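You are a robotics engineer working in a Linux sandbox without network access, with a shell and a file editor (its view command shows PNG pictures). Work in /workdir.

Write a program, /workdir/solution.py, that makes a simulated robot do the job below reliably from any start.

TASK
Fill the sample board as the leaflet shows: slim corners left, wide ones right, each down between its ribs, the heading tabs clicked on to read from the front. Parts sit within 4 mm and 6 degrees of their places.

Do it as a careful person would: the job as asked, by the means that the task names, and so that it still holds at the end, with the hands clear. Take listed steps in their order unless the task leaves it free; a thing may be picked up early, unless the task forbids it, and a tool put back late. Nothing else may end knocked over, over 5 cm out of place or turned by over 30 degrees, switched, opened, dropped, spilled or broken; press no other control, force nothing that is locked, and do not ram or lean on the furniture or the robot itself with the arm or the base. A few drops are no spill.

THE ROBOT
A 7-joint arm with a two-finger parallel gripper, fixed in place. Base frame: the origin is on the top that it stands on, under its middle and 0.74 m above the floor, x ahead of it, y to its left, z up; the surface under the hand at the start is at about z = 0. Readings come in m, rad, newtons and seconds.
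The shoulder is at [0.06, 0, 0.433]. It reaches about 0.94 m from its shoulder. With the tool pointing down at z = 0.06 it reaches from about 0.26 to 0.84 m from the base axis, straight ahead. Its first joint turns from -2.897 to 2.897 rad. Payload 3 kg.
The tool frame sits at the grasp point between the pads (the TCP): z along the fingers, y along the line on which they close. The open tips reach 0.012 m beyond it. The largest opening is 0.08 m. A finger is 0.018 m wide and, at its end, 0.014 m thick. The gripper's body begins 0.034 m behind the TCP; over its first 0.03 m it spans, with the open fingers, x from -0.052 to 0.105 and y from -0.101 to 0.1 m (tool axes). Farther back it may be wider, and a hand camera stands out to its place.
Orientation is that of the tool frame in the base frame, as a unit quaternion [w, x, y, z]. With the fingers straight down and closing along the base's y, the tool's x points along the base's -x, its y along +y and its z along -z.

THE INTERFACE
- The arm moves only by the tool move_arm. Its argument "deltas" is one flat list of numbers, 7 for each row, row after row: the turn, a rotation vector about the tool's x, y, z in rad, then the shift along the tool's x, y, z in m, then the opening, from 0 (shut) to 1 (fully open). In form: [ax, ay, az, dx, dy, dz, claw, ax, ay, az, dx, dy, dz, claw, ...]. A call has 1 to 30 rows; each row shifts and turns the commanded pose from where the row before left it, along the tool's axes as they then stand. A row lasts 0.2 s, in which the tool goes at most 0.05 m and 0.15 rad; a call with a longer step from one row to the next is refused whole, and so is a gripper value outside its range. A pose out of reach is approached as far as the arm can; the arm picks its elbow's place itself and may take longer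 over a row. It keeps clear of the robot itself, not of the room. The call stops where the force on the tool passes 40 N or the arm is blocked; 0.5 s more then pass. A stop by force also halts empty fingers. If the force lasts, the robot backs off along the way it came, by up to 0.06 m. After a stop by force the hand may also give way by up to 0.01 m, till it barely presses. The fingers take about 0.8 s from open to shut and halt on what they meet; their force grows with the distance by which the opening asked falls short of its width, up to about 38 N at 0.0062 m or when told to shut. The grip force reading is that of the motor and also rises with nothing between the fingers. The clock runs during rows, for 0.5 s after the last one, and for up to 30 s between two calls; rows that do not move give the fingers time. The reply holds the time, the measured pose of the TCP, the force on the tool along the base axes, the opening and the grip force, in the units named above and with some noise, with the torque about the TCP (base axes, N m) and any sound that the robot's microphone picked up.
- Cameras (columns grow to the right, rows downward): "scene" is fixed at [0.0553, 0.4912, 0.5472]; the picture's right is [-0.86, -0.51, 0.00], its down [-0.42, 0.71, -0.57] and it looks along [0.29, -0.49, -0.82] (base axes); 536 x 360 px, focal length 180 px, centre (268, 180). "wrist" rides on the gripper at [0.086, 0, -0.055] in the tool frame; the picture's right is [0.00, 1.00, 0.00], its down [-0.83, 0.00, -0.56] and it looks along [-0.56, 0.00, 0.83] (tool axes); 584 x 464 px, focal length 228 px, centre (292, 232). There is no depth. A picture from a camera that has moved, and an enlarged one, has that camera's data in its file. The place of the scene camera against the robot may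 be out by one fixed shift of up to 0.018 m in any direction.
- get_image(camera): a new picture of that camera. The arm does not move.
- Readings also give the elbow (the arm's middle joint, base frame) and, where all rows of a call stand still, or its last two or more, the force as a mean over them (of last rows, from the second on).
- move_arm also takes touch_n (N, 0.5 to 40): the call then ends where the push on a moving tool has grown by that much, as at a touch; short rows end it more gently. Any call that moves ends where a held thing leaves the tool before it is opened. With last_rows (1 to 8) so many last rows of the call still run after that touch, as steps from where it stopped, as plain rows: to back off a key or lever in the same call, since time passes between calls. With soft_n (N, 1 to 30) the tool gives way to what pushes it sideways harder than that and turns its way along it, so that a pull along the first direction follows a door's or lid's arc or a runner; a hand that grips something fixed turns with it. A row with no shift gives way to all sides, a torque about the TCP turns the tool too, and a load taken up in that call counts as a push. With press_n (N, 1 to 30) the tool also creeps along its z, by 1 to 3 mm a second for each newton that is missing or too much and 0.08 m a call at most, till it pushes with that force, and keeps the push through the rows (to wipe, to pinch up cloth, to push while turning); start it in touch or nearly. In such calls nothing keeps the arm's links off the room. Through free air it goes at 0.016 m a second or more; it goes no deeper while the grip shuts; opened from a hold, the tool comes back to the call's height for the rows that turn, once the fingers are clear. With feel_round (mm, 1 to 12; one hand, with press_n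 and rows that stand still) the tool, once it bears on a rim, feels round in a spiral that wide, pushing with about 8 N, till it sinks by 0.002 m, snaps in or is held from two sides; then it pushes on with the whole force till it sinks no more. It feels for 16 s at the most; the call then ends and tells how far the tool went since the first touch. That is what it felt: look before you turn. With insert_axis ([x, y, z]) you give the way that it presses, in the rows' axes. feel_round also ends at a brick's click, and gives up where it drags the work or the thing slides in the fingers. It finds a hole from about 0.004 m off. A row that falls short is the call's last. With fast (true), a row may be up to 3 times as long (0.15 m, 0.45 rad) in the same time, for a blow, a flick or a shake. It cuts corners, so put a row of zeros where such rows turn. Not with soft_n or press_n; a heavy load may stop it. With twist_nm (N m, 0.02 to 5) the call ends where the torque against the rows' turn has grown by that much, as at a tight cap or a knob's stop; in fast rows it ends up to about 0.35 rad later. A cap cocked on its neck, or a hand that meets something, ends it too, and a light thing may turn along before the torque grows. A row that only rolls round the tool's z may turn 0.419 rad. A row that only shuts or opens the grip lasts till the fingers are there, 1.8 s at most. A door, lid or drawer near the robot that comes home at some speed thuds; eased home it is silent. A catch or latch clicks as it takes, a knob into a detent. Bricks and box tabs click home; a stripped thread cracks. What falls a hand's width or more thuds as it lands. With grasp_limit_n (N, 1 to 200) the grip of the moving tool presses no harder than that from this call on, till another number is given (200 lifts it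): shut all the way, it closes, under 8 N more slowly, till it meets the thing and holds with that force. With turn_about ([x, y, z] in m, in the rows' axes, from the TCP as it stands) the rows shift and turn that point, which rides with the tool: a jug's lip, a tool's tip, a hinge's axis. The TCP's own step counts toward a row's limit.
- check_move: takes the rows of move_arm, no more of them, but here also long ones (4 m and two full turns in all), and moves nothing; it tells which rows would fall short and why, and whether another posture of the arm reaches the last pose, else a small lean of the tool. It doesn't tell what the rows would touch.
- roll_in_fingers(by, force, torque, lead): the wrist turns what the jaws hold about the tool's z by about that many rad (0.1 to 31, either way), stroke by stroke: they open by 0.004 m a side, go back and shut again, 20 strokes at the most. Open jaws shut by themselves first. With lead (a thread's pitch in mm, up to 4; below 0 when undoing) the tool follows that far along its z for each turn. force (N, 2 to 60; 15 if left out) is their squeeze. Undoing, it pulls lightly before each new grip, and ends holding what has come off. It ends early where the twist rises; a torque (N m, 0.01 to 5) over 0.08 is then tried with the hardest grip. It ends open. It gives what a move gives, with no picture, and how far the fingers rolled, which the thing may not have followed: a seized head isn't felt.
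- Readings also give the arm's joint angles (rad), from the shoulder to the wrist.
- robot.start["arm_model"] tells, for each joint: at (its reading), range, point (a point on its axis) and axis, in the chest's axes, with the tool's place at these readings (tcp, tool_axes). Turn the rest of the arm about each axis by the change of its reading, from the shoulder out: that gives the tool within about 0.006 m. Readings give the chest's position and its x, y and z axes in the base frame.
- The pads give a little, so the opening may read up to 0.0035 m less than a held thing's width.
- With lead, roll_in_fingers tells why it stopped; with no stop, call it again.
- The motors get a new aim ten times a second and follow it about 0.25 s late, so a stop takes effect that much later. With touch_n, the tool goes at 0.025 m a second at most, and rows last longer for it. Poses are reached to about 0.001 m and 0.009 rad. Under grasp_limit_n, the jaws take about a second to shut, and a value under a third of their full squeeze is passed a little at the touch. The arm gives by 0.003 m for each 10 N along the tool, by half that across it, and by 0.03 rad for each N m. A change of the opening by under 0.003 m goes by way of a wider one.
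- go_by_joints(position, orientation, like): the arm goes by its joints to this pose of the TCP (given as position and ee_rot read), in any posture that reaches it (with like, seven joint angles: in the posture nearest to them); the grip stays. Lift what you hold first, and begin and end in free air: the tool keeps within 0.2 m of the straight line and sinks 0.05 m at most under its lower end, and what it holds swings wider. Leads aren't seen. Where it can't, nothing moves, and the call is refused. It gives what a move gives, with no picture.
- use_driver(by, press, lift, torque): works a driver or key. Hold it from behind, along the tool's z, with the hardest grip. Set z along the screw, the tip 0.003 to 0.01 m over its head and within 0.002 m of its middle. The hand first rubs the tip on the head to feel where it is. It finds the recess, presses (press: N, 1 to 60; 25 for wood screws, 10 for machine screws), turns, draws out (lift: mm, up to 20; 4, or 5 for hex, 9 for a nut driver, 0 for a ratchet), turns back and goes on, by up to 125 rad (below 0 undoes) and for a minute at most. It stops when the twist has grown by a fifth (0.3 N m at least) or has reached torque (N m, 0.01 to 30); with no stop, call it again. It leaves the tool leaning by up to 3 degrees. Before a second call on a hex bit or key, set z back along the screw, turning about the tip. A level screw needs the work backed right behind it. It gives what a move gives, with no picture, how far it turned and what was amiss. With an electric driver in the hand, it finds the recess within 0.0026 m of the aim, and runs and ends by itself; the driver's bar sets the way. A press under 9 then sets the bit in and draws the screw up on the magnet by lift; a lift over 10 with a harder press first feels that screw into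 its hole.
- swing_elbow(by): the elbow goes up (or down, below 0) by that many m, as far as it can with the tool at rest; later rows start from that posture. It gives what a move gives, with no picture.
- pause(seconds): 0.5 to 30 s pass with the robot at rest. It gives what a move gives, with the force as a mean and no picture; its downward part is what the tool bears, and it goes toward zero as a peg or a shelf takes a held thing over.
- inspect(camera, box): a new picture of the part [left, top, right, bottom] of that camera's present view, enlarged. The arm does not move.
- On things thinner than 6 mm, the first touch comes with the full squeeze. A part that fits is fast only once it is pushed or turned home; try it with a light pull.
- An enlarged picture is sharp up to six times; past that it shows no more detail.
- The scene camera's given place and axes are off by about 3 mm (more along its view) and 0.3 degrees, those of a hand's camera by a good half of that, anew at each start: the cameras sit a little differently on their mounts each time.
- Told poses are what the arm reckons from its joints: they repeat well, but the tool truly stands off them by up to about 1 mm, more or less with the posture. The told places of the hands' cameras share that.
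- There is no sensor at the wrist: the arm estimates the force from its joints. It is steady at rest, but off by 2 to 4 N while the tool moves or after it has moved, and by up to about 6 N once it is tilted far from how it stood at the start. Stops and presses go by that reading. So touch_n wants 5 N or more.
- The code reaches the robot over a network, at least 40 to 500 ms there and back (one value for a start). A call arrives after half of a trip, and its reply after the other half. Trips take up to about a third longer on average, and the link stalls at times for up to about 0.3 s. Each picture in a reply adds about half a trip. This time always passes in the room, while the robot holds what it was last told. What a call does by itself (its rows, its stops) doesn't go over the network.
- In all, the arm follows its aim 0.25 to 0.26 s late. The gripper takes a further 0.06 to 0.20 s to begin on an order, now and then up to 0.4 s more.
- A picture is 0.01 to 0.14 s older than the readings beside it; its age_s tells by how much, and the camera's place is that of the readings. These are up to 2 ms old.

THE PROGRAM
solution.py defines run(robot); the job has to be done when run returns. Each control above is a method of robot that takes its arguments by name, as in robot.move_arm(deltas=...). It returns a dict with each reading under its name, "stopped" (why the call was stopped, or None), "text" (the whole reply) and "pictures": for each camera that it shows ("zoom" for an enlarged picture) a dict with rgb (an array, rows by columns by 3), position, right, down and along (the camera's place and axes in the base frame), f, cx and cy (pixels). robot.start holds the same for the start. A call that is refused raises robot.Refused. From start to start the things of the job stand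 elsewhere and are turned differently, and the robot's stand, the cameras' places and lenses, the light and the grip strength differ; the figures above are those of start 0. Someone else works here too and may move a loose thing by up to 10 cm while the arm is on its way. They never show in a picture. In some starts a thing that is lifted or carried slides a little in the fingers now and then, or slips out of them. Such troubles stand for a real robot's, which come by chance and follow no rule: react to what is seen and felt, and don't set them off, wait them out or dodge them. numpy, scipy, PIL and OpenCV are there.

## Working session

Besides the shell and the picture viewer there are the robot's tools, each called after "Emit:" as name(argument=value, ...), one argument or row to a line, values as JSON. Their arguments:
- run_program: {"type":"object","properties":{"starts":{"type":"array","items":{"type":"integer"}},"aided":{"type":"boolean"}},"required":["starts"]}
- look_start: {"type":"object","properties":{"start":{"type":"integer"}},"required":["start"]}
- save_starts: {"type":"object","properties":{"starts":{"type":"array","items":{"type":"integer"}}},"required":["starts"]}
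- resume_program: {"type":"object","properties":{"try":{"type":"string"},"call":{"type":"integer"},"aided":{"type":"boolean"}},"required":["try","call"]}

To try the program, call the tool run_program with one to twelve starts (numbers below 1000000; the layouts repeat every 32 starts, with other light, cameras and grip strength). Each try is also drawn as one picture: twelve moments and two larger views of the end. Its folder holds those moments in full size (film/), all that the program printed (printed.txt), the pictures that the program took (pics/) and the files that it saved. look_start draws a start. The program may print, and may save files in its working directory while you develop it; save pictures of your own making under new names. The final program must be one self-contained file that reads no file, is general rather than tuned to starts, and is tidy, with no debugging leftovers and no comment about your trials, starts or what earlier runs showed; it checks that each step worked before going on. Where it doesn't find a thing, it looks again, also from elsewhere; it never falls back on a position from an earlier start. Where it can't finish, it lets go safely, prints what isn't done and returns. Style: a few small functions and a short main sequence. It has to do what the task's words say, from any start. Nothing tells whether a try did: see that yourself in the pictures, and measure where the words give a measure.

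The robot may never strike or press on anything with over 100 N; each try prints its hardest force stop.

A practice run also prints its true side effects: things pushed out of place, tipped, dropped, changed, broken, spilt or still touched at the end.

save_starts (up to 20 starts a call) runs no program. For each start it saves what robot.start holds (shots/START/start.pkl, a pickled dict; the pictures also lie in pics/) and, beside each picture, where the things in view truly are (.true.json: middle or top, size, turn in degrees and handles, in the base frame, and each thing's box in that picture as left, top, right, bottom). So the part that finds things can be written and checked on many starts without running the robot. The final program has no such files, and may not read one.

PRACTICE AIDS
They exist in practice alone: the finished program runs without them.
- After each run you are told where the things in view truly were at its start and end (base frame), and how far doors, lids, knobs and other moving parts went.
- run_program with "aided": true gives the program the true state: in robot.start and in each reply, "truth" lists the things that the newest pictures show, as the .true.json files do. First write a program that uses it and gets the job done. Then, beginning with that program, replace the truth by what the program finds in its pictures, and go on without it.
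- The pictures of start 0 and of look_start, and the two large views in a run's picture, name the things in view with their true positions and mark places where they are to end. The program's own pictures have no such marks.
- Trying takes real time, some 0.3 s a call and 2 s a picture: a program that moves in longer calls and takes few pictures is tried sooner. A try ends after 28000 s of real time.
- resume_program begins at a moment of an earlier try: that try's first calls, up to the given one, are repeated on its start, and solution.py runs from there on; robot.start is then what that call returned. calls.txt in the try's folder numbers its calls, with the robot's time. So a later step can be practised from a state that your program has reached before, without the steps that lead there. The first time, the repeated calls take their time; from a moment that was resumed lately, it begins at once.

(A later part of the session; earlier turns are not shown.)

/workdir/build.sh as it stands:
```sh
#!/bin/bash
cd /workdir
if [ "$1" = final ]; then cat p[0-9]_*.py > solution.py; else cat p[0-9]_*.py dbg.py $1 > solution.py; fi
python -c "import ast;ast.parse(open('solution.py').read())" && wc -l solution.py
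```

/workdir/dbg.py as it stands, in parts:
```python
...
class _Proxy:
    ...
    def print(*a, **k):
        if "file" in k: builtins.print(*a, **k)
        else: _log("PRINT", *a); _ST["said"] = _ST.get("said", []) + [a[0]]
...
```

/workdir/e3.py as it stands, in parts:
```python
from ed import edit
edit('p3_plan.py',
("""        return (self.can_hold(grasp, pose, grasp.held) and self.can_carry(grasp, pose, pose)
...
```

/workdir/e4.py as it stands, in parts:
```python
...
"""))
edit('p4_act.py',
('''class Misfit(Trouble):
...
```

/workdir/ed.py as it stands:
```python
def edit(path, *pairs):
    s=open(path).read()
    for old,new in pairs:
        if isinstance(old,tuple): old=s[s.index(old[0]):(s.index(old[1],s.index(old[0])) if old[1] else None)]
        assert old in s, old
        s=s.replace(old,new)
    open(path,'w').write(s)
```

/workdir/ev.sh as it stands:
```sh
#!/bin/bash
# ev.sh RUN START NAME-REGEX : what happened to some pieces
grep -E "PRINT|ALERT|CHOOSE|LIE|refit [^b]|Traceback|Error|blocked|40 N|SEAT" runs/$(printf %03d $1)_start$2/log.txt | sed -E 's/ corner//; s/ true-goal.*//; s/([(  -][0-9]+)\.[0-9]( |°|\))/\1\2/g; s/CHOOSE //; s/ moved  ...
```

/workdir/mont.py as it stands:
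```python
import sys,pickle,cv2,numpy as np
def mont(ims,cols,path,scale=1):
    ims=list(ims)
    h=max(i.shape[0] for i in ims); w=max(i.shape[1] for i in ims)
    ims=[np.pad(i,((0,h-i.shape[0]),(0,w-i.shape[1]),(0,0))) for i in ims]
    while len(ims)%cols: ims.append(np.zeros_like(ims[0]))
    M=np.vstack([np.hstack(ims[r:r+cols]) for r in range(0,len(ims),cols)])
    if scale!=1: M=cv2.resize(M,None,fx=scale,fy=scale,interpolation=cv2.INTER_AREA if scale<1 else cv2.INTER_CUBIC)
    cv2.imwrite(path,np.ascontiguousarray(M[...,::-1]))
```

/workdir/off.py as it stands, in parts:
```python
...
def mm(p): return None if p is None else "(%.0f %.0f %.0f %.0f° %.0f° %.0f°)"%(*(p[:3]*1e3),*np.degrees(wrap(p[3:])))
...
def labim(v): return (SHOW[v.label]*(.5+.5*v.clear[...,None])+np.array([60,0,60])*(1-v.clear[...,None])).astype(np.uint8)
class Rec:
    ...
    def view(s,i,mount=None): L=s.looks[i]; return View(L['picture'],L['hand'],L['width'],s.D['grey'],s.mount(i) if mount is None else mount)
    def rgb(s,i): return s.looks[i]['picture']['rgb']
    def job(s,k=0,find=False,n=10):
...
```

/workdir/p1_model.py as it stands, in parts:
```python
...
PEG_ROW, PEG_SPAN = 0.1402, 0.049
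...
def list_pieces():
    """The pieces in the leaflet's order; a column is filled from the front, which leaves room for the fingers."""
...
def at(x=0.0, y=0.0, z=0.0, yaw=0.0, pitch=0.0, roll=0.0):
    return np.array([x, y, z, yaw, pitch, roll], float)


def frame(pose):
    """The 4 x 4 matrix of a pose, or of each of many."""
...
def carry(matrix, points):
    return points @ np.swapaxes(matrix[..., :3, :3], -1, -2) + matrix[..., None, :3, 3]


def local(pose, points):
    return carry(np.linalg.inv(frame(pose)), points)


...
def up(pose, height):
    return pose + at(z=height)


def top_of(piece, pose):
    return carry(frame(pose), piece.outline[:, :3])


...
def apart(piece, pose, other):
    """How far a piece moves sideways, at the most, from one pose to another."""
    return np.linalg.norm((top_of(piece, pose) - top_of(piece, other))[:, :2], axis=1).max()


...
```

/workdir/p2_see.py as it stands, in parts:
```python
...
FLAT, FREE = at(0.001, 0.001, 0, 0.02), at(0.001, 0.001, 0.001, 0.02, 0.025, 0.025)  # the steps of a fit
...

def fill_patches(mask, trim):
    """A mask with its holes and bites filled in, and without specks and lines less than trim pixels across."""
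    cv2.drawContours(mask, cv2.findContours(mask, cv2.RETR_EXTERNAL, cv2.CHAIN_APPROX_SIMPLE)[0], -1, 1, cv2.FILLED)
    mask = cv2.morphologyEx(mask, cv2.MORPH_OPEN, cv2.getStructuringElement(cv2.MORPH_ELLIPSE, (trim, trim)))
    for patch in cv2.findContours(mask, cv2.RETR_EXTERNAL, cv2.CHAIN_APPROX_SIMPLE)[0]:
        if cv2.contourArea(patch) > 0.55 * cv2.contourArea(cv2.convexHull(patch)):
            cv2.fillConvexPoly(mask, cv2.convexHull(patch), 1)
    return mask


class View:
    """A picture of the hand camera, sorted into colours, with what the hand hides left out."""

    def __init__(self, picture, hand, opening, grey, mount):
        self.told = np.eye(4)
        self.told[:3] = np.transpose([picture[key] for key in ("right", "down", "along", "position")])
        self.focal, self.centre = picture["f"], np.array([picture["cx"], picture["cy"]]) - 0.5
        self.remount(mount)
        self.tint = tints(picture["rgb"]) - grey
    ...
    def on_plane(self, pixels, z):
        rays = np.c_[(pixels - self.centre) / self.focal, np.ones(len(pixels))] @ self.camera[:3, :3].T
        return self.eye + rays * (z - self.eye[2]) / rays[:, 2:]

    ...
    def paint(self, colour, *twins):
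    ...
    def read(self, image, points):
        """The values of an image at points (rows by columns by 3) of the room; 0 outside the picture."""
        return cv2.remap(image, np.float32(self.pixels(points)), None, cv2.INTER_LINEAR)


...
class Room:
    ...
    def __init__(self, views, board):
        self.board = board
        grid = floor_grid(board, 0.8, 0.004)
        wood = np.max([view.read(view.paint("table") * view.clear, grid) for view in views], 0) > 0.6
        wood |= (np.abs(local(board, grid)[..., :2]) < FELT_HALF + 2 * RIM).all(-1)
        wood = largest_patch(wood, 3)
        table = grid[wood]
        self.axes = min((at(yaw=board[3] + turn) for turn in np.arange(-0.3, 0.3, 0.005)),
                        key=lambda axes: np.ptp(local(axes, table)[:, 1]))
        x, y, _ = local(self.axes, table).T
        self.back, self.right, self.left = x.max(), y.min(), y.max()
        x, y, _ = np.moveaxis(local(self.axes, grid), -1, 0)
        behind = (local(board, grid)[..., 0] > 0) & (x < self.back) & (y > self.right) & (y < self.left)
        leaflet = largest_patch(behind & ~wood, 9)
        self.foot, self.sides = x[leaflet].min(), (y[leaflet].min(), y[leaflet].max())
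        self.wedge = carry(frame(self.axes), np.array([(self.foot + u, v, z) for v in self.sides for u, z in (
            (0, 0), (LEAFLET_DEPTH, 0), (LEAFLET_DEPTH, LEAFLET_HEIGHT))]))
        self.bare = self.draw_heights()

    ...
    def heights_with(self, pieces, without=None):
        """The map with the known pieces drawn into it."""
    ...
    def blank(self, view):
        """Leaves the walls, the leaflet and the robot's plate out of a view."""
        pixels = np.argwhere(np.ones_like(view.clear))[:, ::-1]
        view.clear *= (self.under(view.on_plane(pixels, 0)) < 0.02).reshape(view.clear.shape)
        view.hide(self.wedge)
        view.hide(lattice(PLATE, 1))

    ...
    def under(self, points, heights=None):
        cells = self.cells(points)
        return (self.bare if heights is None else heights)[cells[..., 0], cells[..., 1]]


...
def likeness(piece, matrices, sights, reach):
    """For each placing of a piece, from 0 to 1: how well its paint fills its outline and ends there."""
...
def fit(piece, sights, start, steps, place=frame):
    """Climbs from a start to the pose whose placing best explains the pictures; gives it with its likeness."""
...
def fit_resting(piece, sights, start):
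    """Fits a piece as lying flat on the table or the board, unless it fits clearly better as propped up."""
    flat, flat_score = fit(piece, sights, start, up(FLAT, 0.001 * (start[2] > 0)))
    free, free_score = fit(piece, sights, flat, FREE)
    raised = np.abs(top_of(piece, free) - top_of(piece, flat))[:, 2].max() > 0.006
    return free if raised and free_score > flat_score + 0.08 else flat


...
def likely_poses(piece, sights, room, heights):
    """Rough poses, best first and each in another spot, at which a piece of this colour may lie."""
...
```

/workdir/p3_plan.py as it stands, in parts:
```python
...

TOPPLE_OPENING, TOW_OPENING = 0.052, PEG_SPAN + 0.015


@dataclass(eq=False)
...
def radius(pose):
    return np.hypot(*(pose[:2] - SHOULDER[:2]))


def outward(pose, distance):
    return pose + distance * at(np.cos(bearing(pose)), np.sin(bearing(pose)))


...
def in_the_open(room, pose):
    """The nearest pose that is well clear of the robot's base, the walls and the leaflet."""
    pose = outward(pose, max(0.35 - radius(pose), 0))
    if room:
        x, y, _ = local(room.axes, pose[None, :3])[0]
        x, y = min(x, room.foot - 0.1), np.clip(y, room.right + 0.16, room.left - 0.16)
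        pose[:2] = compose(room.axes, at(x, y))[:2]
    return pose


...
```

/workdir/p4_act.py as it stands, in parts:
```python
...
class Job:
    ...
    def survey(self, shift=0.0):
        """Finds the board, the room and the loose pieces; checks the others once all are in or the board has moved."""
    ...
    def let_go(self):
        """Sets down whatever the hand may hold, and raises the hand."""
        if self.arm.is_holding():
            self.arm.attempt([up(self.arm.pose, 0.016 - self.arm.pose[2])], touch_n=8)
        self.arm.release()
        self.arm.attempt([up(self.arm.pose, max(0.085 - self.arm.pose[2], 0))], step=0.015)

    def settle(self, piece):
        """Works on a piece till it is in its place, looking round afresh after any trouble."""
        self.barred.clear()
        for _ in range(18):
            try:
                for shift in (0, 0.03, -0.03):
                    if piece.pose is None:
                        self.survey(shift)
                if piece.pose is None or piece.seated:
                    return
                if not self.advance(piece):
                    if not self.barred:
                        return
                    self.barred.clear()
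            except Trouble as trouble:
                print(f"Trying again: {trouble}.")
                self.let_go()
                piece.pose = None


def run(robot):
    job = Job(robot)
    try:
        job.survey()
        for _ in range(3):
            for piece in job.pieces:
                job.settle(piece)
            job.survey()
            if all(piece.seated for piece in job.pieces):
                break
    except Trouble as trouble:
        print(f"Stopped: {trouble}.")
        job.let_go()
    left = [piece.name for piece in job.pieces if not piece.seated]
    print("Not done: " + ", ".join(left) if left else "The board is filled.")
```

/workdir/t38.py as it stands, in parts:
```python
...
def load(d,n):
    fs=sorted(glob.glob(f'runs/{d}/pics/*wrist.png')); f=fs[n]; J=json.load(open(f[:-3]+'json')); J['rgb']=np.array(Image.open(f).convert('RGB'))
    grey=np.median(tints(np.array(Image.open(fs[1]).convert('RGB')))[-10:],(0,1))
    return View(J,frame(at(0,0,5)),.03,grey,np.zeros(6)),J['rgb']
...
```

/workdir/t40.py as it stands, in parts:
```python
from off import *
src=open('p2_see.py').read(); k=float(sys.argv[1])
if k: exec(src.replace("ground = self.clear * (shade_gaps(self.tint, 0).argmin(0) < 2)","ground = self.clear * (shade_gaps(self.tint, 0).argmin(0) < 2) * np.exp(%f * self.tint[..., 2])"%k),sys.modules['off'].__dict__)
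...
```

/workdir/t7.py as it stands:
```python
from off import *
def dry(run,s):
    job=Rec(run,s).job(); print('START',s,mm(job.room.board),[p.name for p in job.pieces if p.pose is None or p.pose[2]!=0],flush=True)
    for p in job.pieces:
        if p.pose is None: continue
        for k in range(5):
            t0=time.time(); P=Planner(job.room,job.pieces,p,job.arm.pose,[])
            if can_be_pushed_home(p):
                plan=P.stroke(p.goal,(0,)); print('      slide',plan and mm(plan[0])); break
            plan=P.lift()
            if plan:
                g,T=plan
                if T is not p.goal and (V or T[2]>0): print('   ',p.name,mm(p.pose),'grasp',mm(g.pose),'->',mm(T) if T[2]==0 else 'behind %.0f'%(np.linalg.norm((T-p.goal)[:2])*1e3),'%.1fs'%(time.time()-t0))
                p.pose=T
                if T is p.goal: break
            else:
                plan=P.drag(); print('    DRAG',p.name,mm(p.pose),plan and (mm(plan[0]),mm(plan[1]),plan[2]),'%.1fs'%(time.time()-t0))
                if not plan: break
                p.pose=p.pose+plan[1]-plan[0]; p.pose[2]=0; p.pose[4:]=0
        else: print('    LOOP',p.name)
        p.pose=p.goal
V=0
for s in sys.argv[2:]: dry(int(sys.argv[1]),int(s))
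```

View /workdir/v/a.png

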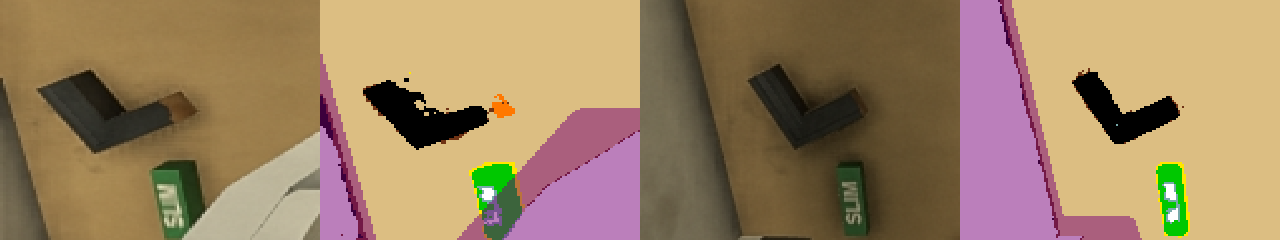

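```bash
cd /workdir && for f in p1_model p2_see p3_plan p4_act; do cp $f.py old/${f}_i.py; done && python - <<'E'
from ed import edit
edit('p2_see.py',
('''        self.back, self.right, self.left = x.max(), y.min(), y.max()
''','''        self.front, self.back, self.right, self.left = x.min(), x.max(), y.min(), y.max()
'''),
('''        """Leaves the walls, the leaflet and the robot's plate out of a view."""
        pixels = np.argwhere(np.ones_like(view.clear))[:, ::-1]
        view.clear *= (self.under(view.on_plane(pixels, 0)) < 0.02).reshape(view.clear.shape)
''','''        """Leaves the floor, the walls, the leaflet and the robot's plate out of a view."""
        points = view.on_plane(np.argwhere(np.ones_like(view.clear))[:, ::-1], 0)
        on_table = (self.under(points) < 0.02) & (local(self.axes, points)[:, 0] > self.front + 0.02)
        view.clear *= on_table.reshape(view.clear.shape)
'''))
edit('p3_plan.py',
('''TOPPLE_OPENING, TOW_OPENING = 0.052, PEG_SPAN + 0.015
''','''TOPPLE_OPENING, TOW_OPENING = 0.052, PEG_SPAN + 0.015
CRUISE = 0.076  # at this height of the hand, even a corner that droops in the fingers clears the seated ones
'''),
('''    """The nearest pose that is well clear of the robot's base, the walls and the leaflet."""
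    pose = outward(pose, max(0.35 - radius(pose), 0))
''','''    """The nearest pose that is well clear of the robot's base, the board, the walls and the leaflet."""
    pose = up(outward(pose, max(0.35 - radius(pose), 0)), max(CRUISE - pose[2], 0))
'''))
edit('p4_act.py',
('''                self.let_go()
                piece.pose = None

''','''                self.let_go()
                piece.pose = None

    def fill(self):
        """Always works on the first piece in the leaflet's order that is not in its place and can be helped."""
        stuck = set()
        for _ in range(2 * len(self.pieces)):
            if piece := next((piece for piece in self.pieces if not piece.seated and piece not in stuck), None):
                self.settle(piece)
                if not piece.seated:
                    stuck.add(piece)

'''),
('''            for piece in job.pieces:
                job.settle(piece)
            job.survey()
''','''            job.fill()
            job.survey()
'''))
E
./build.sh; cat > t43.py <<'E'
from off import *
for run,s in [(32,62),(32,63),(32,59),(31,56),(31,47),(30,32),(29,2),(29,7),(28,3),(28,22)]:
    R=Rec(run,s); o=[]
    for k in (0,len(R.surveys)-1): o.append(round(R.job(k).room.front,3))
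    print(run,s,o,flush=True)
R=Rec(32,62); job=R.job(1,find=True); print([mm(p.pose) for p in job.pieces[14:]])
E
(python t43.py > /tmp/o1 & timeout 500 python t7.py 28 22 29 1 3 > /tmp/o2; wait; cat /tmp/o1 /tmp/o2) 2>&1 | cut -c1-150; (timeout 500 python t7.py 32 59 62 > /tmp/o1 & timeout 500 python t7.py 31 49 56 > /tmp/o2; wait; cat /tmp/o1 /tmp/o2) 2>&1 | cut -c1-130
```

```text
1342 solution.py
32 62 [np.float64(-0.099), np.float64(-0.099)]
32 63 [np.float64(-0.003), np.float64(-0.065)]
32 59 [np.float64(-0.148), np.float64(-0.147)]
31 56 [np.float64(-0.099), np.float64(-0.099)]
31 47 [np.float64(-0.096), np.float64(-0.095)]
30 32 [np.float64(-0.096), np.float64(-0.094)]
29 2 [np.float64(-0.083), np.float64(-0.084)]
29 7 [np.float64(-0.096), np.float64(-0.099)]
28 3 [np.float64(-0.107), np.float64(-0.104)]
28 22 [np.float64(-0.099), np.float64(-0.1)]
['(532 -204 0 114° 0° 0°)', '(586 -167 0 -180° 0° 0°)', '(609 502 0 -84° 0° 0°)', '(638 -47 0 -68° 0° 0°)']
START 22 (288 284 0 -5° 0° 0°) []
    wide red corner (150 500 0 130° 0° 0°) grasp (33 8 21 -90° 32° 0°) -> behind 12 0.4s
      slide (185 185 51 -5° 32° 0°)
    DRAG medium tab (663 586 0 -14° 0° 0°) ('(614 603 27 -104° 17° -0°)', '(534 603 27 -104° 17° -0°)', 0.08) 2.9s
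START 29 (329 124 0 1° 0° 0°) []
    medium red corner (400 -115 0 132° 0° 0°) grasp (33 5 21 -90° 32° 0°) -> behind 20 0.8s
      slide (240 123 50 1° 17° 0°)
START 1 (293 235 0 1° 0° 0°) []
    wide red corner (250 475 0 136° 0° 0°) grasp (33 0 21 -90° 40° 0°) -> behind 34 0.3s
      slide (223 126 51 1° 32° 0°)
    DRAG medium tab (665 531 0 -57° 0° 0°) ('(657 583 28 -169° 32° 0°)', '(577 583 28 -169° 32° 0°)', 0.08) 2.2s
START 3 (347 -163 0 -49° 0° 0°) []
START 59 (271 283 0 -0° 0° 0°) []
    wide red corner (125 500 0 135° 0° 0°) grasp (33 1 21 -90° 32° 0°) -> behind 34 0.4s
      slide (199 175 51 -0° 32° 0°)
START 62 (289 237 0 -2° 0° 0°) []
    wide red corner (250 475 0 133° 0° 0°) grasp (33 0 21 -90° 40° 0°) -> behind 34 0.3s
      slide (215 131 51 -2° 32° 0°)
START 49 (304 230 0 -0° 0° 0°) []
    wide red corner (250 475 0 135° 0° 0°) grasp (33 0 21 -90° 40° 0°) -> behind 20 0.3s
      slide (218 123 51 -0° 32° 0°)
    DRAG wide tab (672 -31 0 -78° 0° 0°) ('(621 -42 25 102° 0° 0°)', '(541 -41 25 102° 0° 0°)', 0.08) 1.2s
START 56 (292 279 0 0° 0° 0°) ['wide tab']
    DRAG medium black corner (165 -71 0 -100° 0° 0°) ('(199 -127 32 28° 46° 0°)', '(279 -125 32 28° 46° 0°)', 0.08) 1.9s
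    wide red corner (150 500 0 135° 0° 0°) grasp (33 1 21 -90° 32° 0°) -> behind 20 0.5s
      slide (208 171 51 0° 32° 0°)
```

```bash
cd /workdir && grep FOUND runs/031_start56/log.txt | sed -E 's/FOUND.*(slim tab)/\1/' | cut -c1-220; ./ev.sh 31 56 150 | grep "wide tab" | head; grep -h FOUND runs/0{29,30,31,32}_*/log.txt | grep -oE "[a-z]+ [a-z]+:(None|\([-0-9.]+ [-0-9.]+ -?[0-9.]*[1-9][0-9.]* [^;]*)" | head -30
```

```text
[38] slim tab:(578.4 -107.2 0.0 -58.8°); medium tab:(603.0 560.3 0.0 -82.9°); wide tab:None
[284] slim tab:(578.0 -106.6 0.0 -58.1°); medium tab:(602.9 560.0 0.0 -83.8°); wide tab:None
[587] slim tab:=; medium tab:=; wide tab:None
[630] slim tab:=; medium tab:=; wide tab:None
[673] slim tab:=; medium tab:=; wide tab:(613.4 -12.7 0.0 -80.3°)
[761] slim tab:=; medium tab:=; wide tab:=
[673] wide tab up at (613 -12 0.0 -80°) grasp (0 0.0 15 -180°) w 0.02 to (575 -50 0.0 -89°)
[684] refit wide tab pic 110 score 0.88 err None
[698] refit wide tab pic 111 score 0.89 err None
[698] wide tab up at (575 -50 0.0 -89°) grasp (0 0.0 15 90.0°) w 0.068 to goal
[706] refit wide tab pic 112 score 0.91 err None
[716] SEAT wide tab True (-0 -0 -0 0.0°) True
[719] refit wide tab pic 114 score 0.92 err None
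medium brown:(362.8 203.0 18.3 137.5°)
medium brown:(284.2 311.3 17.0 172.7°)
wide tab:None
wide tab:None
wide tab:None
wide tab:None
wide tab:None
medium brown:(445.5 -22.5 19.3 130.6°)
slim black:(431.1 8.4 20.0 48.7°)
wide brown:(418.1 35.9 21.3 47.6°)
slim black:(434.1 9.6 17.8 50.7°)
```

```bash
cd /workdir && cat > t44.py <<'E'
from off import *
R=Rec(31,56); job=R.job(0); p=job.pieces[17]; true=at(.6134,-.0127,0,np.radians(-80.3))
print(job.room.foot,job.room.sides,job.room.back)
S=[(v,v.paint('orange')) for v in job.views]
print('all',likeness(p,frame(true)[None],S,.003),[round(float(likeness(p,frame(true)[None],[s],.003)[0]),2) for s in S], [round(float(s[0].read(s[0].clear,top_of(p,true)[None]).mean()),1) for s in S])
for r in islice(likely_poses(p,S,job.room,job.room.heights_with([])),5):
    f=fit_resting(p,S,r); print(mm(r),likeness(p,frame(r)[None],S,.007).round(2),mm(f),likeness(p,frame(f)[None],S,.003).round(2))
ims=[];labs=[]
for j in (0,1,8,9):
    v=job.views[j]; c=np.int32(v.pixels(true[:3]))+100; s=np.s_[c[1]-60:c[1]+60,c[0]-80:c[0]+80]
    pad=lambda im: cv2.resize(cv2.copyMakeBorder(im,100,200,100,200,0)[s],(320,240),interpolation=0)
    ims.append(pad(R.rgb(job.ids[j]))); labs.append(pad(labim(v)))
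mont(ims+labs,4,'v/a.png')
E
python t44.py
```

```text
0.5534589891668978 (np.float64(0.0735056515775554), np.float64(0.48950565157755555)) 0.7454589891668982
all [0.28951188] [0.26, 0.0, 0.0, 0.0, 0.0, 0.48, 0.0, 0.0, 0.29, 0.0] [1.0, 0.0, 0.0, 0.0, 0.0, 0.5, 0.0, 0.0, 1.0, 0.0]
(604 -9 0 -96° 0° 0°) [0.28] (614 -13 0 -80° 0° 0°) [0.3]
```

View /workdir/v/a.png

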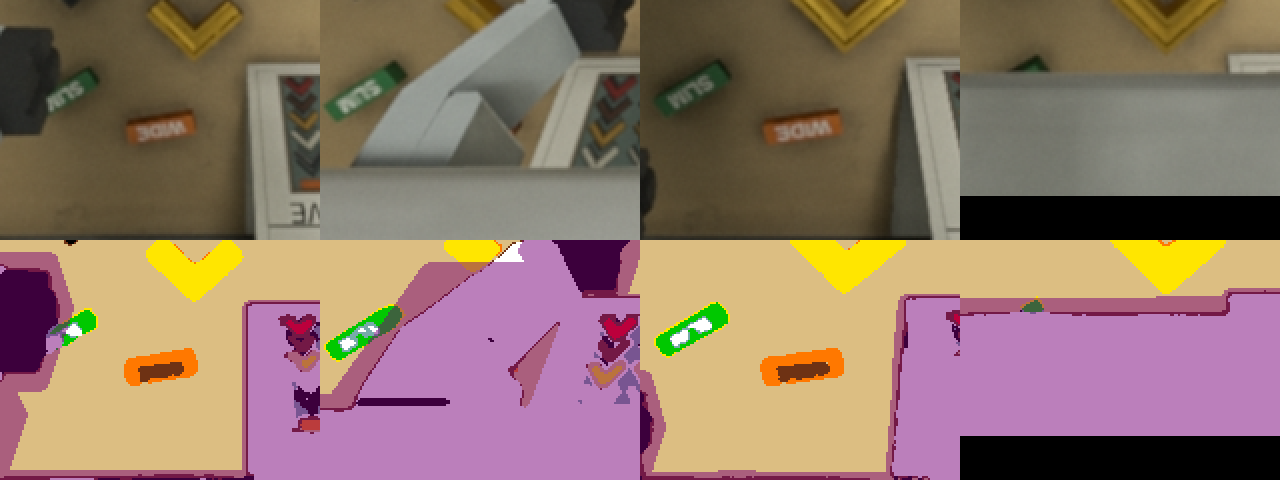

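```bash
cd /workdir && cat > t45.py <<'E'
from off import *
import off,os
src=open('p2_see.py').read(); fp=src[src.index('def fill_patches'):src.index('class View')]
variants={'.55':fp,'.35':fp.replace('0.55','0.35'),'0':fp.replace('0.55','0'),
 'close':fp.replace('    cv2.drawContours','    mask = cv2.morphologyEx(mask, cv2.MORPH_CLOSE, np.ones((trim, trim), np.uint8))\n    cv2.drawContours').replace('0.55','0.35')}
recs=sorted(glob.glob('runs/0[23]*/rec.pkl')); recs=[r for r in recs if int(r[5:8])>=21 and int(r[5:8]) not in range(22,28)][int(sys.argv[1])::2]
out={}
for f in recs:
    run,s=int(f[5:8]),int(f.split('start')[1].split('/')[0]); job=Rec(run,s).job(0)
    for k,code in variants.items():
        exec(code,off.__dict__)
        for p in job.pieces[15:]:
            S=[(v,v.paint(p.colour)) for v in job.views]; c=[]
            for r in islice(likely_poses(p,S,job.room,job.room.bare),3):
                q=fit_resting(p,S,r); c.append((likeness(p,frame(q)[None],S,.003)[0],q))
            c.sort(key=lambda x:-x[0]); best=c[0] if c else (0,at())
            ref=p.pose if p.pose is not None else best[1]
            good=max([a for a,q in c if np.linalg.norm(q[:2]-ref[:2])<.012],default=0); bad=max([a for a,q in c if np.linalg.norm(q[:2]-ref[:2])>.04],default=0)
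            out[k,p.colour,run,s]=(good,bad)
pickle.dump(out,open(f'/tmp/t45_{sys.argv[1]}.pkl','wb'))
E
cat > t45b.py <<'E'
import pickle,numpy as np
o={**pickle.load(open('/tmp/t45_0.pkl','rb')),**pickle.load(open('/tmp/t45_1.pkl','rb'))}
for k in dict.fromkeys(a[0] for a in o):
    for c in ('green','blue','orange'):
        v=np.array([o[a] for a in o if a[:2]==(k,c)]); print(k,c,len(v),'good',np.sort(v[:,0])[:6].round(2),'bad',np.sort(v[:,1])[::-1][:4].round(2),'margin',np.sort(v[:,0]-v[:,1])[:3].round(2))
E
time (python t45.py 0 & python t45.py 1; wait); python t45b.py
```

```text
.55 green 30 good [0.63 0.68 0.7  0.7  0.71 0.71] bad [0. 0. 0. 0.] margin [0.63 0.68 0.7 ]
.55 blue 30 good [0.64 0.64 0.65 0.66 0.67 0.67] bad [0. 0. 0. 0.] margin [0.64 0.64 0.65]
.55 orange 30 good [0.3  0.5  0.52 0.53 0.53 0.55] bad [0. 0. 0. 0.] margin [0.3  0.5  0.52]
.35 green 30 good [0.63 0.68 0.7  0.7  0.71 0.71] bad [0. 0. 0. 0.] margin [0.63 0.68 0.7 ]
.35 blue 30 good [0.64 0.64 0.65 0.66 0.67 0.67] bad [0. 0. 0. 0.] margin [0.64 0.64 0.65]
.35 orange 30 good [0.5  0.52 0.53 0.53 0.55 0.56] bad [0. 0. 0. 0.] margin [0.5  0.52 0.53]
0 green 30 good [0.63 0.68 0.7  0.7  0.71 0.71] bad [0. 0. 0. 0.] margin [0.63 0.68 0.7 ]
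0 blue 30 good [0.64 0.64 0.65 0.66 0.67 0.67] bad [0. 0. 0. 0.] margin [0.64 0.64 0.65]
0 orange 30 good [0.5  0.52 0.53 0.53 0.55 0.56] bad [0. 0. 0. 0.] margin [0.5  0.52 0.53]
close green 30 good [0.63 0.68 0.7  0.7  0.71 0.71] bad [0. 0. 0. 0.] margin [0.63 0.68 0.7 ]
close blue 30 good [0.64 0.65 0.66 0.66 0.67 0.67] bad [0. 0. 0. 0.] margin [0.64 0.65 0.66]
close orange 30 good [0.48 0.53 0.53 0.53 0.53 0.58] bad [0. 0. 0. 0.] margin [0.48 0.53 0.53]
real	3m40.276s
user	7m9.826s
sys	0m2.633s
```

```bash
cd /workdir && cat > t46.py <<'E'
from off import *
import off
src=open('p2_see.py').read(); fp=src[src.index('def fill_patches'):src.index('class View')]
recs=sorted(glob.glob('runs/0[23]*/rec.pkl')); recs=[r for r in recs if int(r[5:8])>=28][int(sys.argv[1])::2]
P={p.name:p for p in list_pieces()}; res={}
for f in recs:
    run,s=int(f[5:8]),int(f.split('start')[1].split('/')[0]); R=Rec(run,s); job=R.job(len(R.surveys)-1)
    F=[(R.view(i),F) for i,F in R.fits.items() if F['piece'] in P and P[F['piece']].text and F['score']>.3]
    for k in ('0.55','0.35'):
        exec(fp.replace('0.55',k),off.__dict__)
        for v,g in F: p=P[g['piece']]; res.setdefault(('close',p.colour,k),[]).append(likeness(p,g['M'][None],[(v,v.paint(p.colour))],.003)[0])
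        for p in job.pieces if k=='0.35' else job.pieces[15:]:
            q,sc=fit(p,[(v,v.paint(p.colour)) for v in job.views],p.goal,FLAT); res.setdefault(('home',p.colour,k),[]).append(sc); res.setdefault(('off',p.colour,k),[]).append(-1e3*apart(p,q,p.goal))
pickle.dump(res,open(f'/tmp/t46_{sys.argv[1]}.pkl','wb'))
E
python t46.py 0 & python t46.py 1; wait; python - <<'E'
import pickle,numpy as np
a,b=(pickle.load(open(f'/tmp/t46_{i}.pkl','rb')) for i in (0,1))
for k in sorted(a): print(k,len(a[k]+b[k]),np.sort(a[k]+b[k])[:4].round(2))
E
```

```text
('close', 'blue', '0.35') 114 [0.84 0.88 0.88 0.89]
('close', 'blue', '0.55') 114 [0.84 0.88 0.88 0.89]
('close', 'green', '0.35') 92 [0.79 0.8  0.82 0.82]
('close', 'green', '0.55') 92 [0.79 0.8  0.82 0.82]
('close', 'orange', '0.35') 101 [0.66 0.76 0.77 0.83]
('close', 'orange', '0.55') 101 [0.66 0.76 0.77 0.83]
('home', 'black', '0.35') 72 [0.57 0.59 0.61 0.61]
('home', 'blue', '0.35') 24 [0.59 0.6  0.61 0.61]
('home', 'blue', '0.55') 24 [0.59 0.6  0.61 0.61]
('home', 'brown', '0.35') 72 [0.7  0.71 0.71 0.71]
('home', 'gold', '0.35') 72 [0.73 0.75 0.75 0.76]
('home', 'green', '0.35') 24 [0.58 0.58 0.62 0.62]
('home', 'green', '0.55') 24 [0.58 0.58 0.62 0.62]
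('home', 'orange', '0.35') 24 [0.69 0.72 0.72 0.72]
('home', 'orange', '0.55') 24 [0.67 0.68 0.72 0.72]
('home', 'red', '0.35') 72 [0.71 0.71 0.71 0.72]
('home', 'white', '0.35') 72 [0.48 0.51 0.51 0.55]
('off', 'black', '0.35') 72 [-2.75 -2.22 -2.18 -2.15]
('off', 'blue', '0.35') 24 [-2.58 -2.39 -1.9  -1.81]
('off', 'blue', '0.55') 24 [-2.58 -2.39 -1.9  -1.81]
('off', 'brown', '0.35') 72 [-1.87 -1.79 -1.79 -1.76]
('off', 'gold', '0.35') 72 [-1.71 -1.43 -1.42 -1.35]
('off', 'green', '0.35') 24 [-2.91 -2.66 -2.06 -1.95]
('off', 'green', '0.55') 24 [-2.91 -2.66 -2.06 -1.95]
('off', 'orange', '0.35') 24 [-2.9  -2.86 -2.86 -2.83]
('off', 'orange', '0.55') 24 [-2.9  -2.86 -2.86 -2.83]
('off', 'red', '0.35') 72 [-3.12 -2.99 -2.55 -2.5 ]
('off', 'white', '0.35') 72 [-3.85 -3.25 -3.23 -2.69]
```

```bash
cd /workdir && sed -i 's/> 0.55 \* cv2.contourArea/> 0.35 * cv2.contourArea/' p2_see.py && ./build.sh
```

```text
1342 solution.py
```

Emit:
run_program(
  starts=[63,56,65,74,85],
  aided=true,
)

```text
start 63: the program ran to its end; ended at 707 s after 575 calls; force stops 1, the hardest at 40 N; side effects: none; picture: runs/033_start63/film.png
truly, at the start (base frame, m): sample board middle [0.369, 0.036, 0.011], turned -91.0 degrees; slim white corner sample middle [0.348, 0.286, 0.009], turned -77.0 degrees; slim brown corner sample middle [0.268, 0.43, 0.009], turned -98.0 degrees; slim red corner sample middle [0.443, 0.283, 0.009], turned -87.0 degrees; medium black corner sample middle [0.195, -0.345, 0.009], turned -84.0 degrees; medium white corner sample middle [0.216, 0.298, 0.009], turned -91.0 degrees; medium gold corner sample middle [0.451, 0.423, 0.009], turned -87.0 degrees; medium brown corner sample middle [0.441, -0.216, 0.009],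 turned -89.0 degrees; wide white corner sample middle [0.369, 0.408, 0.009], turned -92.0 degrees; wide gold corner sample middle [0.509, -0.217, 0.009], turned -87.0 degrees; wide brown corner sample middle [0.551, 0.439, 0.009], turned -82.0 degrees; wide red corner sample middle [0.509, 0.284, 0.009], turned -89.0 degrees; green heading tab middle [0.635, -0.26, 0.007], turned -96.0 degrees; blue heading tab middle [0.647, 0.335, 0.007], turned -115.0 degrees; sample board leaflet middle [0.644, 0.035, 0.133], turned -90.0 degrees
truly, at the end (base frame, m): sample board middle [0.369, 0.036, 0.011], turned -91.0 degrees; slim black corner sample middle [0.457, 0.143, 0.023], turned -90.0 degrees; slim white corner sample middle [0.405, 0.143, 0.023], turned -91.0 degrees; slim gold corner sample middle [0.354, 0.144, 0.023], turned -91.0 degrees; slim brown corner sample middle [0.304, 0.145, 0.023], turned -91.0 degrees; slim red corner sample middle [0.253, 0.146, 0.023], turned -91.0 degrees; medium black corner sample middle [0.454, 0.035, 0.023], turned -90.0 degrees; medium white corner sample middle [0.402, 0.036, 0.023], turned -91.0 degrees; medium gold corner sample middle [0.352, 0.036, 0.023], turned -91.0 degrees; medium brown corner sample middle [0.301, 0.037, 0.023], turned -90.0 degrees; medium red corner sample middle [0.25, 0.038, 0.023], turned -90.0 degrees; wide black corner sample middle [0.45, -0.073, 0.023], turned -91.0 degrees; wide white corner sample middle [0.399, -0.073, 0.023], turned -91.0 degrees; wide gold corner sample middle [0.349, -0.071, 0.023], turned -91.0 degrees; wide brown corner sample middle [0.298, -0.072, 0.023], turned -91.0 degrees; wide red corner sample middle [0.246, -0.07, 0.023], turned -90.0 degrees
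2 prints; last: The board is filled.

start 56: the program ran to its end; ended at 1060 s after 731 calls; force stops 0; side effects: none; picture: runs/033_start56/film.png
truly, at the start (base frame, m): sample board middle [0.292, 0.279, 0.011], turned -90.0 degrees; slim black corner sample middle [0.214, 0.032, 0.009], turned -97.0 degrees; slim white corner sample middle [0.35, 0.535, 0.009], turned -81.0 degrees; slim gold corner sample middle [0.359, -0.078, 0.009], turned -87.0 degrees; slim brown corner sample middle [0.232, 0.652, 0.009], turned -116.0 degrees; slim red corner sample middle [0.441, 0.531, 0.009], turned -88.0 degrees; medium black corner sample middle [0.181, -0.094, 0.009], turned 35.0 degrees; medium white corner sample middle [0.203, 0.516, 0.009], turned -100.0 degrees; medium gold corner sample middle [0.441, 0.657, 0.009], turned -90.0 degrees; medium brown corner sample middle [0.441, 0.034, 0.009], turned -89.0 degrees; medium red corner sample middle [0.371, 0.037, 0.009], turned -94.0 degrees; wide black corner sample middle [0.454, -0.093, 0.009], turned -92.0 degrees; wide white corner sample middle [0.369, 0.658, 0.009], turned -92.0 degrees; wide gold corner sample middle [0.508, 0.023, 0.009], turned -92.0 degrees; wide brown corner sample middle [0.517, 0.68, 0.009], turned -98.0 degrees; wide red corner sample middle [0.509, 0.534, 0.009], turned -89.0 degrees
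truly, at the end (base frame, m): sample board middle [0.291, 0.278, 0.011], turned -90.0 degrees; slim black corner sample middle [0.378, 0.387, 0.023], turned -90.0 degrees; slim white corner sample middle [0.327, 0.386, 0.023], turned -90.0 degrees; slim gold corner sample middle [0.277, 0.386, 0.023], turned -90.0 degrees; slim brown corner sample middle [0.226, 0.386, 0.023], turned -90.0 degrees; slim red corner sample middle [0.175, 0.385, 0.023], turned -90.0 degrees; medium black corner sample middle [0.377, 0.278, 0.023], turned -89.0 degrees; medium white corner sample middle [0.325, 0.278, 0.023], turned -91.0 degrees; medium gold corner sample middle [0.275, 0.278, 0.023], turned -90.0 degrees; medium brown corner sample middle [0.224, 0.278, 0.023], turned -90.0 degrees; medium red corner sample middle [0.173, 0.278, 0.023], turned -90.0 degrees; wide black corner sample middle [0.374, 0.17, 0.023], turned -90.0 degrees; wide white corner sample middle [0.323, 0.17, 0.023], turned -90.0 degrees; wide gold corner sample middle [0.273, 0.17, 0.023], turned -90.0 degrees; wide brown corner sample middle [0.223, 0.17, 0.023], turned -90.0 degrees; wide red corner sample middle [0.171, 0.17, 0.023], turned -90.0 degrees
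1 prints; last: The board is filled.

start 65: the program ran to its end; ended at 1624 s after 1065 calls; force stops 0; side effects: none; picture: runs/033_start65/film.png
truly, at the start (base frame, m): sample board middle [0.293, 0.234, 0.011], turned -89.0 degrees; slim black corner sample middle [0.291, -0.035, 0.009], turned -81.0 degrees; slim white corner sample middle [0.351, 0.476, 0.009], turned -94.0 degrees; slim gold corner sample middle [0.365, -0.161, 0.009], turned -92.0 degrees; slim brown corner sample middle [0.282, 0.614, 0.009], turned -104.0 degrees; slim red corner sample middle [0.443, 0.483, 0.009], turned -87.0 degrees; medium black corner sample middle [0.18, -0.091, 0.009], turned -110.0 degrees; medium white corner sample middle [0.212, 0.494, 0.009], turned -100.0 degrees; medium gold corner sample middle [0.452, 0.606, 0.009], turned -92.0 degrees; medium brown corner sample middle [0.441, -0.016, 0.009], turned -89.0 degrees; medium red corner sample middle [0.371, -0.013, 0.009], turned -94.0 degrees; wide black corner sample middle [0.443, -0.14, 0.009], turned -92.0 degrees; wide white corner sample middle [0.369, 0.608, 0.009], turned -92.0 degrees; wide gold corner sample middle [0.521, -0.02, 0.009], turned -99.0 degrees; wide brown corner sample middle [0.537, 0.644, 0.009], turned -86.0 degrees; wide red corner sample middle [0.509, 0.484, 0.009], turned -89.0 degrees
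truly, at the end (base frame, m): sample board middle [0.292, 0.232, 0.011], turned -89.0 degrees; slim black corner sample middle [0.378, 0.341, 0.023], turned -89.0 degrees; slim white corner sample middle [0.327, 0.341, 0.023], turned -89.0 degrees; slim gold corner sample middle [0.276, 0.34, 0.023], turned -90.0 degrees; slim brown corner sample middle [0.226, 0.34, 0.023], turned -89.0 degrees; slim red corner sample middle [0.175, 0.34, 0.023], turned -89.0 degrees; medium black corner sample middle [0.377, 0.233, 0.023], turned -89.0 degrees; medium white corner sample middle [0.327, 0.233, 0.023], turned -90.0 degrees; medium gold corner sample middle [0.276, 0.233, 0.023], turned -90.0 degrees; medium brown corner sample middle [0.225, 0.232, 0.023], turned -89.0 degrees; medium red corner sample middle [0.174, 0.231, 0.023], turned -90.0 degrees; wide black corner sample middle [0.376, 0.125, 0.023], turned -90.0 degrees; wide white corner sample middle [0.325, 0.124, 0.023], turned -90.0 degrees; wide gold corner sample middle [0.274, 0.124, 0.023], turned -89.0 degrees; wide brown corner sample middle [0.224, 0.124, 0.023], turned -90.0 degrees; wide red corner sample middle [0.173, 0.123, 0.023], turned -89.0 degrees
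4 prints; last: The board is filled.

start 74: the program ran to its end; ended at 1588 s after 1066 calls; force stops 1, the hardest at 40 N; side effects: none; picture: runs/033_start74/film.png
truly, at the start (base frame, m): sample board middle [0.272, 0.28, 0.011], turned -86.0 degrees; slim black corner sample middle [0.229, 0.032, 0.009], turned -93.0 degrees; slim white corner sample middle [0.315, 0.53, 0.009], turned -93.0 degrees; slim gold corner sample middle [0.292, -0.113, 0.009], turned -93.0 degrees; slim brown corner sample middle [0.169, 0.688, 0.009], turned -102.0 degrees; slim red corner sample middle [0.393, 0.54, 0.009], turned -93.0 degrees; medium black corner sample middle [0.212, -0.084, 0.009], turned -86.0 degrees; medium white corner sample middle [0.214, 0.532, 0.009], turned 174.0 degrees; medium gold corner sample middle [0.391, 0.657, 0.009], turned -90.0 degrees; medium brown corner sample middle [0.391, 0.034, 0.009], turned -89.0 degrees; medium red corner sample middle [0.321, 0.037, 0.009], turned -94.0 degrees; wide black corner sample middle [0.397, -0.09, 0.009], turned -86.0 degrees; wide white corner sample middle [0.319, 0.658, 0.009], turned -92.0 degrees; wide gold corner sample middle [0.459, 0.033, 0.009], turned -87.0 degrees; wide brown corner sample middle [0.47, 0.693, 0.009], turned -94.0 degrees; wide red corner sample middle [0.459, 0.534, 0.009], turned -89.0 degrees
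truly, at the end (base frame, m): sample board middle [0.272, 0.275, 0.011], turned -87.0 degrees; slim black corner sample middle [0.353, 0.387, 0.023], turned -87.0 degrees; slim white corner sample middle [0.301, 0.385, 0.023], turned -87.0 degrees; slim gold corner sample middle [0.25, 0.382, 0.023], turned -86.0 degrees; slim brown corner sample middle [0.2, 0.379, 0.023], turned -87.0 degrees; slim red corner sample middle [0.149, 0.377, 0.023], turned -87.0 degrees; medium black corner sample middle [0.357, 0.28, 0.023], turned -87.0 degrees; medium white corner sample middle [0.306, 0.277, 0.023], turned -87.0 degrees; medium gold corner sample middle [0.255, 0.275, 0.023], turned -86.0 degrees; medium brown corner sample middle [0.205, 0.272, 0.023], turned -87.0 degrees; medium red corner sample middle [0.154, 0.269, 0.023], turned -87.0 degrees; wide black corner sample middle [0.361, 0.173, 0.023], turned -86.0 degrees; wide white corner sample middle [0.31, 0.169, 0.023], turned -87.0 degrees; wide gold corner sample middle [0.26, 0.167, 0.023], turned -86.0 degrees; wide brown corner sample middle [0.209, 0.164, 0.023], turned -86.0 degrees; wide red corner sample middle [0.158, 0.16, 0.023], turned -87.0 degrees
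5 prints; last: The board is filled.

start 85: the program ran to its end; ended at 981 s after 755 calls; force stops 1, the hardest at 40 N; side effects: none; picture: runs/033_start85/film.png
truly, at the start (base frame, m): sample board middle [0.308, 0.288, 0.011], turned -95.0 degrees; slim black corner sample middle [0.3, -0.014, 0.009], turned -90.0 degrees; slim white corner sample middle [0.372, 0.536, 0.009], turned -92.0 degrees; slim gold corner sample middle [0.372, -0.087, 0.009], turned -91.0 degrees; slim brown corner sample middle [0.218, 0.655, 0.009], turned -53.0 degrees; slim red corner sample middle [0.442, 0.533, 0.009], turned -87.0 degrees; medium black corner sample middle [0.204, -0.01, 0.009], turned -75.0 degrees; medium white corner sample middle [0.301, 0.535, 0.009], turned -91.0 degrees; medium gold corner sample middle [0.451, 0.65, 0.009], turned -89.0 degrees; medium brown corner sample middle [0.441, 0.034, 0.009], turned -89.0 degrees; medium red corner sample middle [0.371, 0.037, 0.009], turned -94.0 degrees; wide black corner sample middle [0.439, -0.087, 0.009], turned -90.0 degrees; wide white corner sample middle [0.369, 0.658, 0.009], turned -92.0 degrees; wide gold corner sample middle [0.518, 0.037, 0.009], turned -85.0 degrees; wide brown corner sample middle [0.529, 0.671, 0.009], turned -90.0 degrees; wide red corner sample middle [0.509, 0.534, 0.009], turned -89.0 degrees
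truly, at the end (base frame, m): sample board middle [0.308, 0.287, 0.011], turned -95.0 degrees; slim black corner sample middle [0.404, 0.386, 0.023], turned -96.0 degrees; slim white corner sample middle [0.354, 0.391, 0.023], turned -95.0 degrees; slim gold corner sample middle [0.293, 0.288, 0.023], turned -95.0 degrees; slim brown corner sample middle [0.252, 0.4, 0.023], turned -95.0 degrees; slim red corner sample middle [0.202, 0.406, 0.023], turned -95.0 degrees; medium black corner sample middle [0.392, 0.279, 0.023], turned -96.0 degrees; medium white corner sample middle [0.342, 0.284, 0.023], turned -96.0 degrees; medium gold corner sample middle [0.28, 0.181, 0.023], turned -96.0 degrees; medium brown corner sample middle [0.24, 0.293, 0.023], turned -95.0 degrees; medium red corner sample middle [0.189, 0.298, 0.023], turned -95.0 degrees; wide black corner sample middle [0.381, 0.171, 0.023], turned -95.0 degrees; wide white corner sample middle [0.33, 0.176, 0.023], turned -95.0 degrees; wide gold corner sample middle [0.3, 0.397, 0.028], turned -95.0 degrees; wide brown corner sample middle [0.228, 0.186, 0.023], turned -96.0 degrees; wide red corner sample middle [0.178, 0.19, 0.023], turned -96.0 degrees
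1 prints; last: The board is filled.
```

```bash
cd /workdir; grep -E "gold" runs/033_start85/log.txt | grep -vE "FOUND" | sed -E 's/ corner//; s/ true-goal.*//' | cut -c1-150 | head -30; cat > t47.py <<'E'
from off import *
R=Rec(33,85); job=R.job(0); G=[p for p in job.pieces if p.colour=='gold']
S=[(v,v.paint('gold')) for v in job.views]
for q in G:
    print(q.name,mm(q.pose),[round(float(likeness(p,frame(fit_resting(p,S,q.pose))[None],S,.003)[0]),2) for p in G])
ims=[];labs=[]
for q in G:
    for j in ((8,9) if q.pose[1]<.3 else (6,7)):
        v=job.views[j]; c=np.int32(v.pixels(carry(frame(q.pose),np.array([[.025,.025,.01]]))[0]))+100; s=np.s_[c[1]-36:c[1]+36,c[0]-44:c[0]+44]
        pad=lambda im: cv2.resize(cv2.copyMakeBorder(im,100,200,100,200,0)[s],(220,180),interpolation=0)
        ims.append(pad(R.rgb(job.ids[j]))); labs.append(pad(labim(v)))
mont(ims+labs,6,'v/a.png')
E
python t47.py
```

```text
[86] CHOOSE slim gold up at (549.6 37.0 0.0 139.8°) grasp (33.0 6.0 18.0 -90.0°) w 0.066 to goal
[94] refit slim gold pic 17 score 0.71 moved (-1.0 0.0 0.0 -0.6°) err (149.0 124.5 0.0 5.2°)
[104] held  slim gold pic 18 score 0.75 moved (0.2 0.0 0.0 0.0°) err (-68.9 480.2 42.2 -4.1°)
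[126] SEAT slim gold True (2.4 1.9 1.6 -0.2°) False
[130] refit slim gold pic 19 score 0.65 moved (3.5 -0.5 0.0 -0.9°) err (-66.1 479.6 14.0 -5.1°)
[214] CHOOSE medium gold up at (402.5 -89.5 0.0 133.2°) grasp (33.0 8.5 18.0 -90.0°) w 0.066 to goal
[221] refit medium gold pic 32 score 0.70 moved (-3.0 0.5 0.0 1.1°) err (-80.8 -739.5 0.0 -1.6°)
[230] held  medium gold pic 33 score 0.74 moved (-0.2 0.0 0.0 0.0°) err (-160.6 -365.5 42.5 -6.1°)
[232] SEAT medium gold True (0.1 0.1 -0.1 0.2°) False
[235] refit medium gold pic 34 score 0.72 moved (1.2 0.0 0.0 0.3°) err (-159.0 -365.4 14.0 -6.0°)
[402] CHOOSE wide gold up at (483.5 646.4 0.0 135.5°) grasp (33.0 11.0 18.0 -90.0°) w 0.066 to goal
[412] refit wide gold pic 55 score 0.76 moved (-2.8 1.3 0.0 0.9°) err (149.8 252.4 -19.0 6.4°)
[423] held  wide gold pic 56 score 0.53 moved (0.5 0.0 0.0 0.0°) err (-21.0 -217.8 23.1 -0.3°)
[425] SEAT wide gold True (-0.1 0.2 1.0 -0.1°) False
[428] refit wide gold pic 57 score 0.74 moved (1.3 0.3 0.0 0.9°) err (-19.5 -217.5 -5.0 0.6°)
[697] CHOOSE stroke wide gold at (313.0 176.8 9.8 128.9°) (293.9 178.8 40.9 -6.1° 17° 0°) (290.2 178.4 45.1 -5.5° 17° 0°) 0.0
[710] SEAT wide gold True (1.6 0.4 -0.4 0.1°) False
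slim gold corner (550 37 0 140° 0° 0°) [0.52, 0.52, 0.65]
medium gold corner (403 -90 0 133° 0° 0°) [0.61, 0.73, 0.36]
wide gold corner (484 646 0 136° 0° 0°) [0.53, 0.71, 0.72]
```

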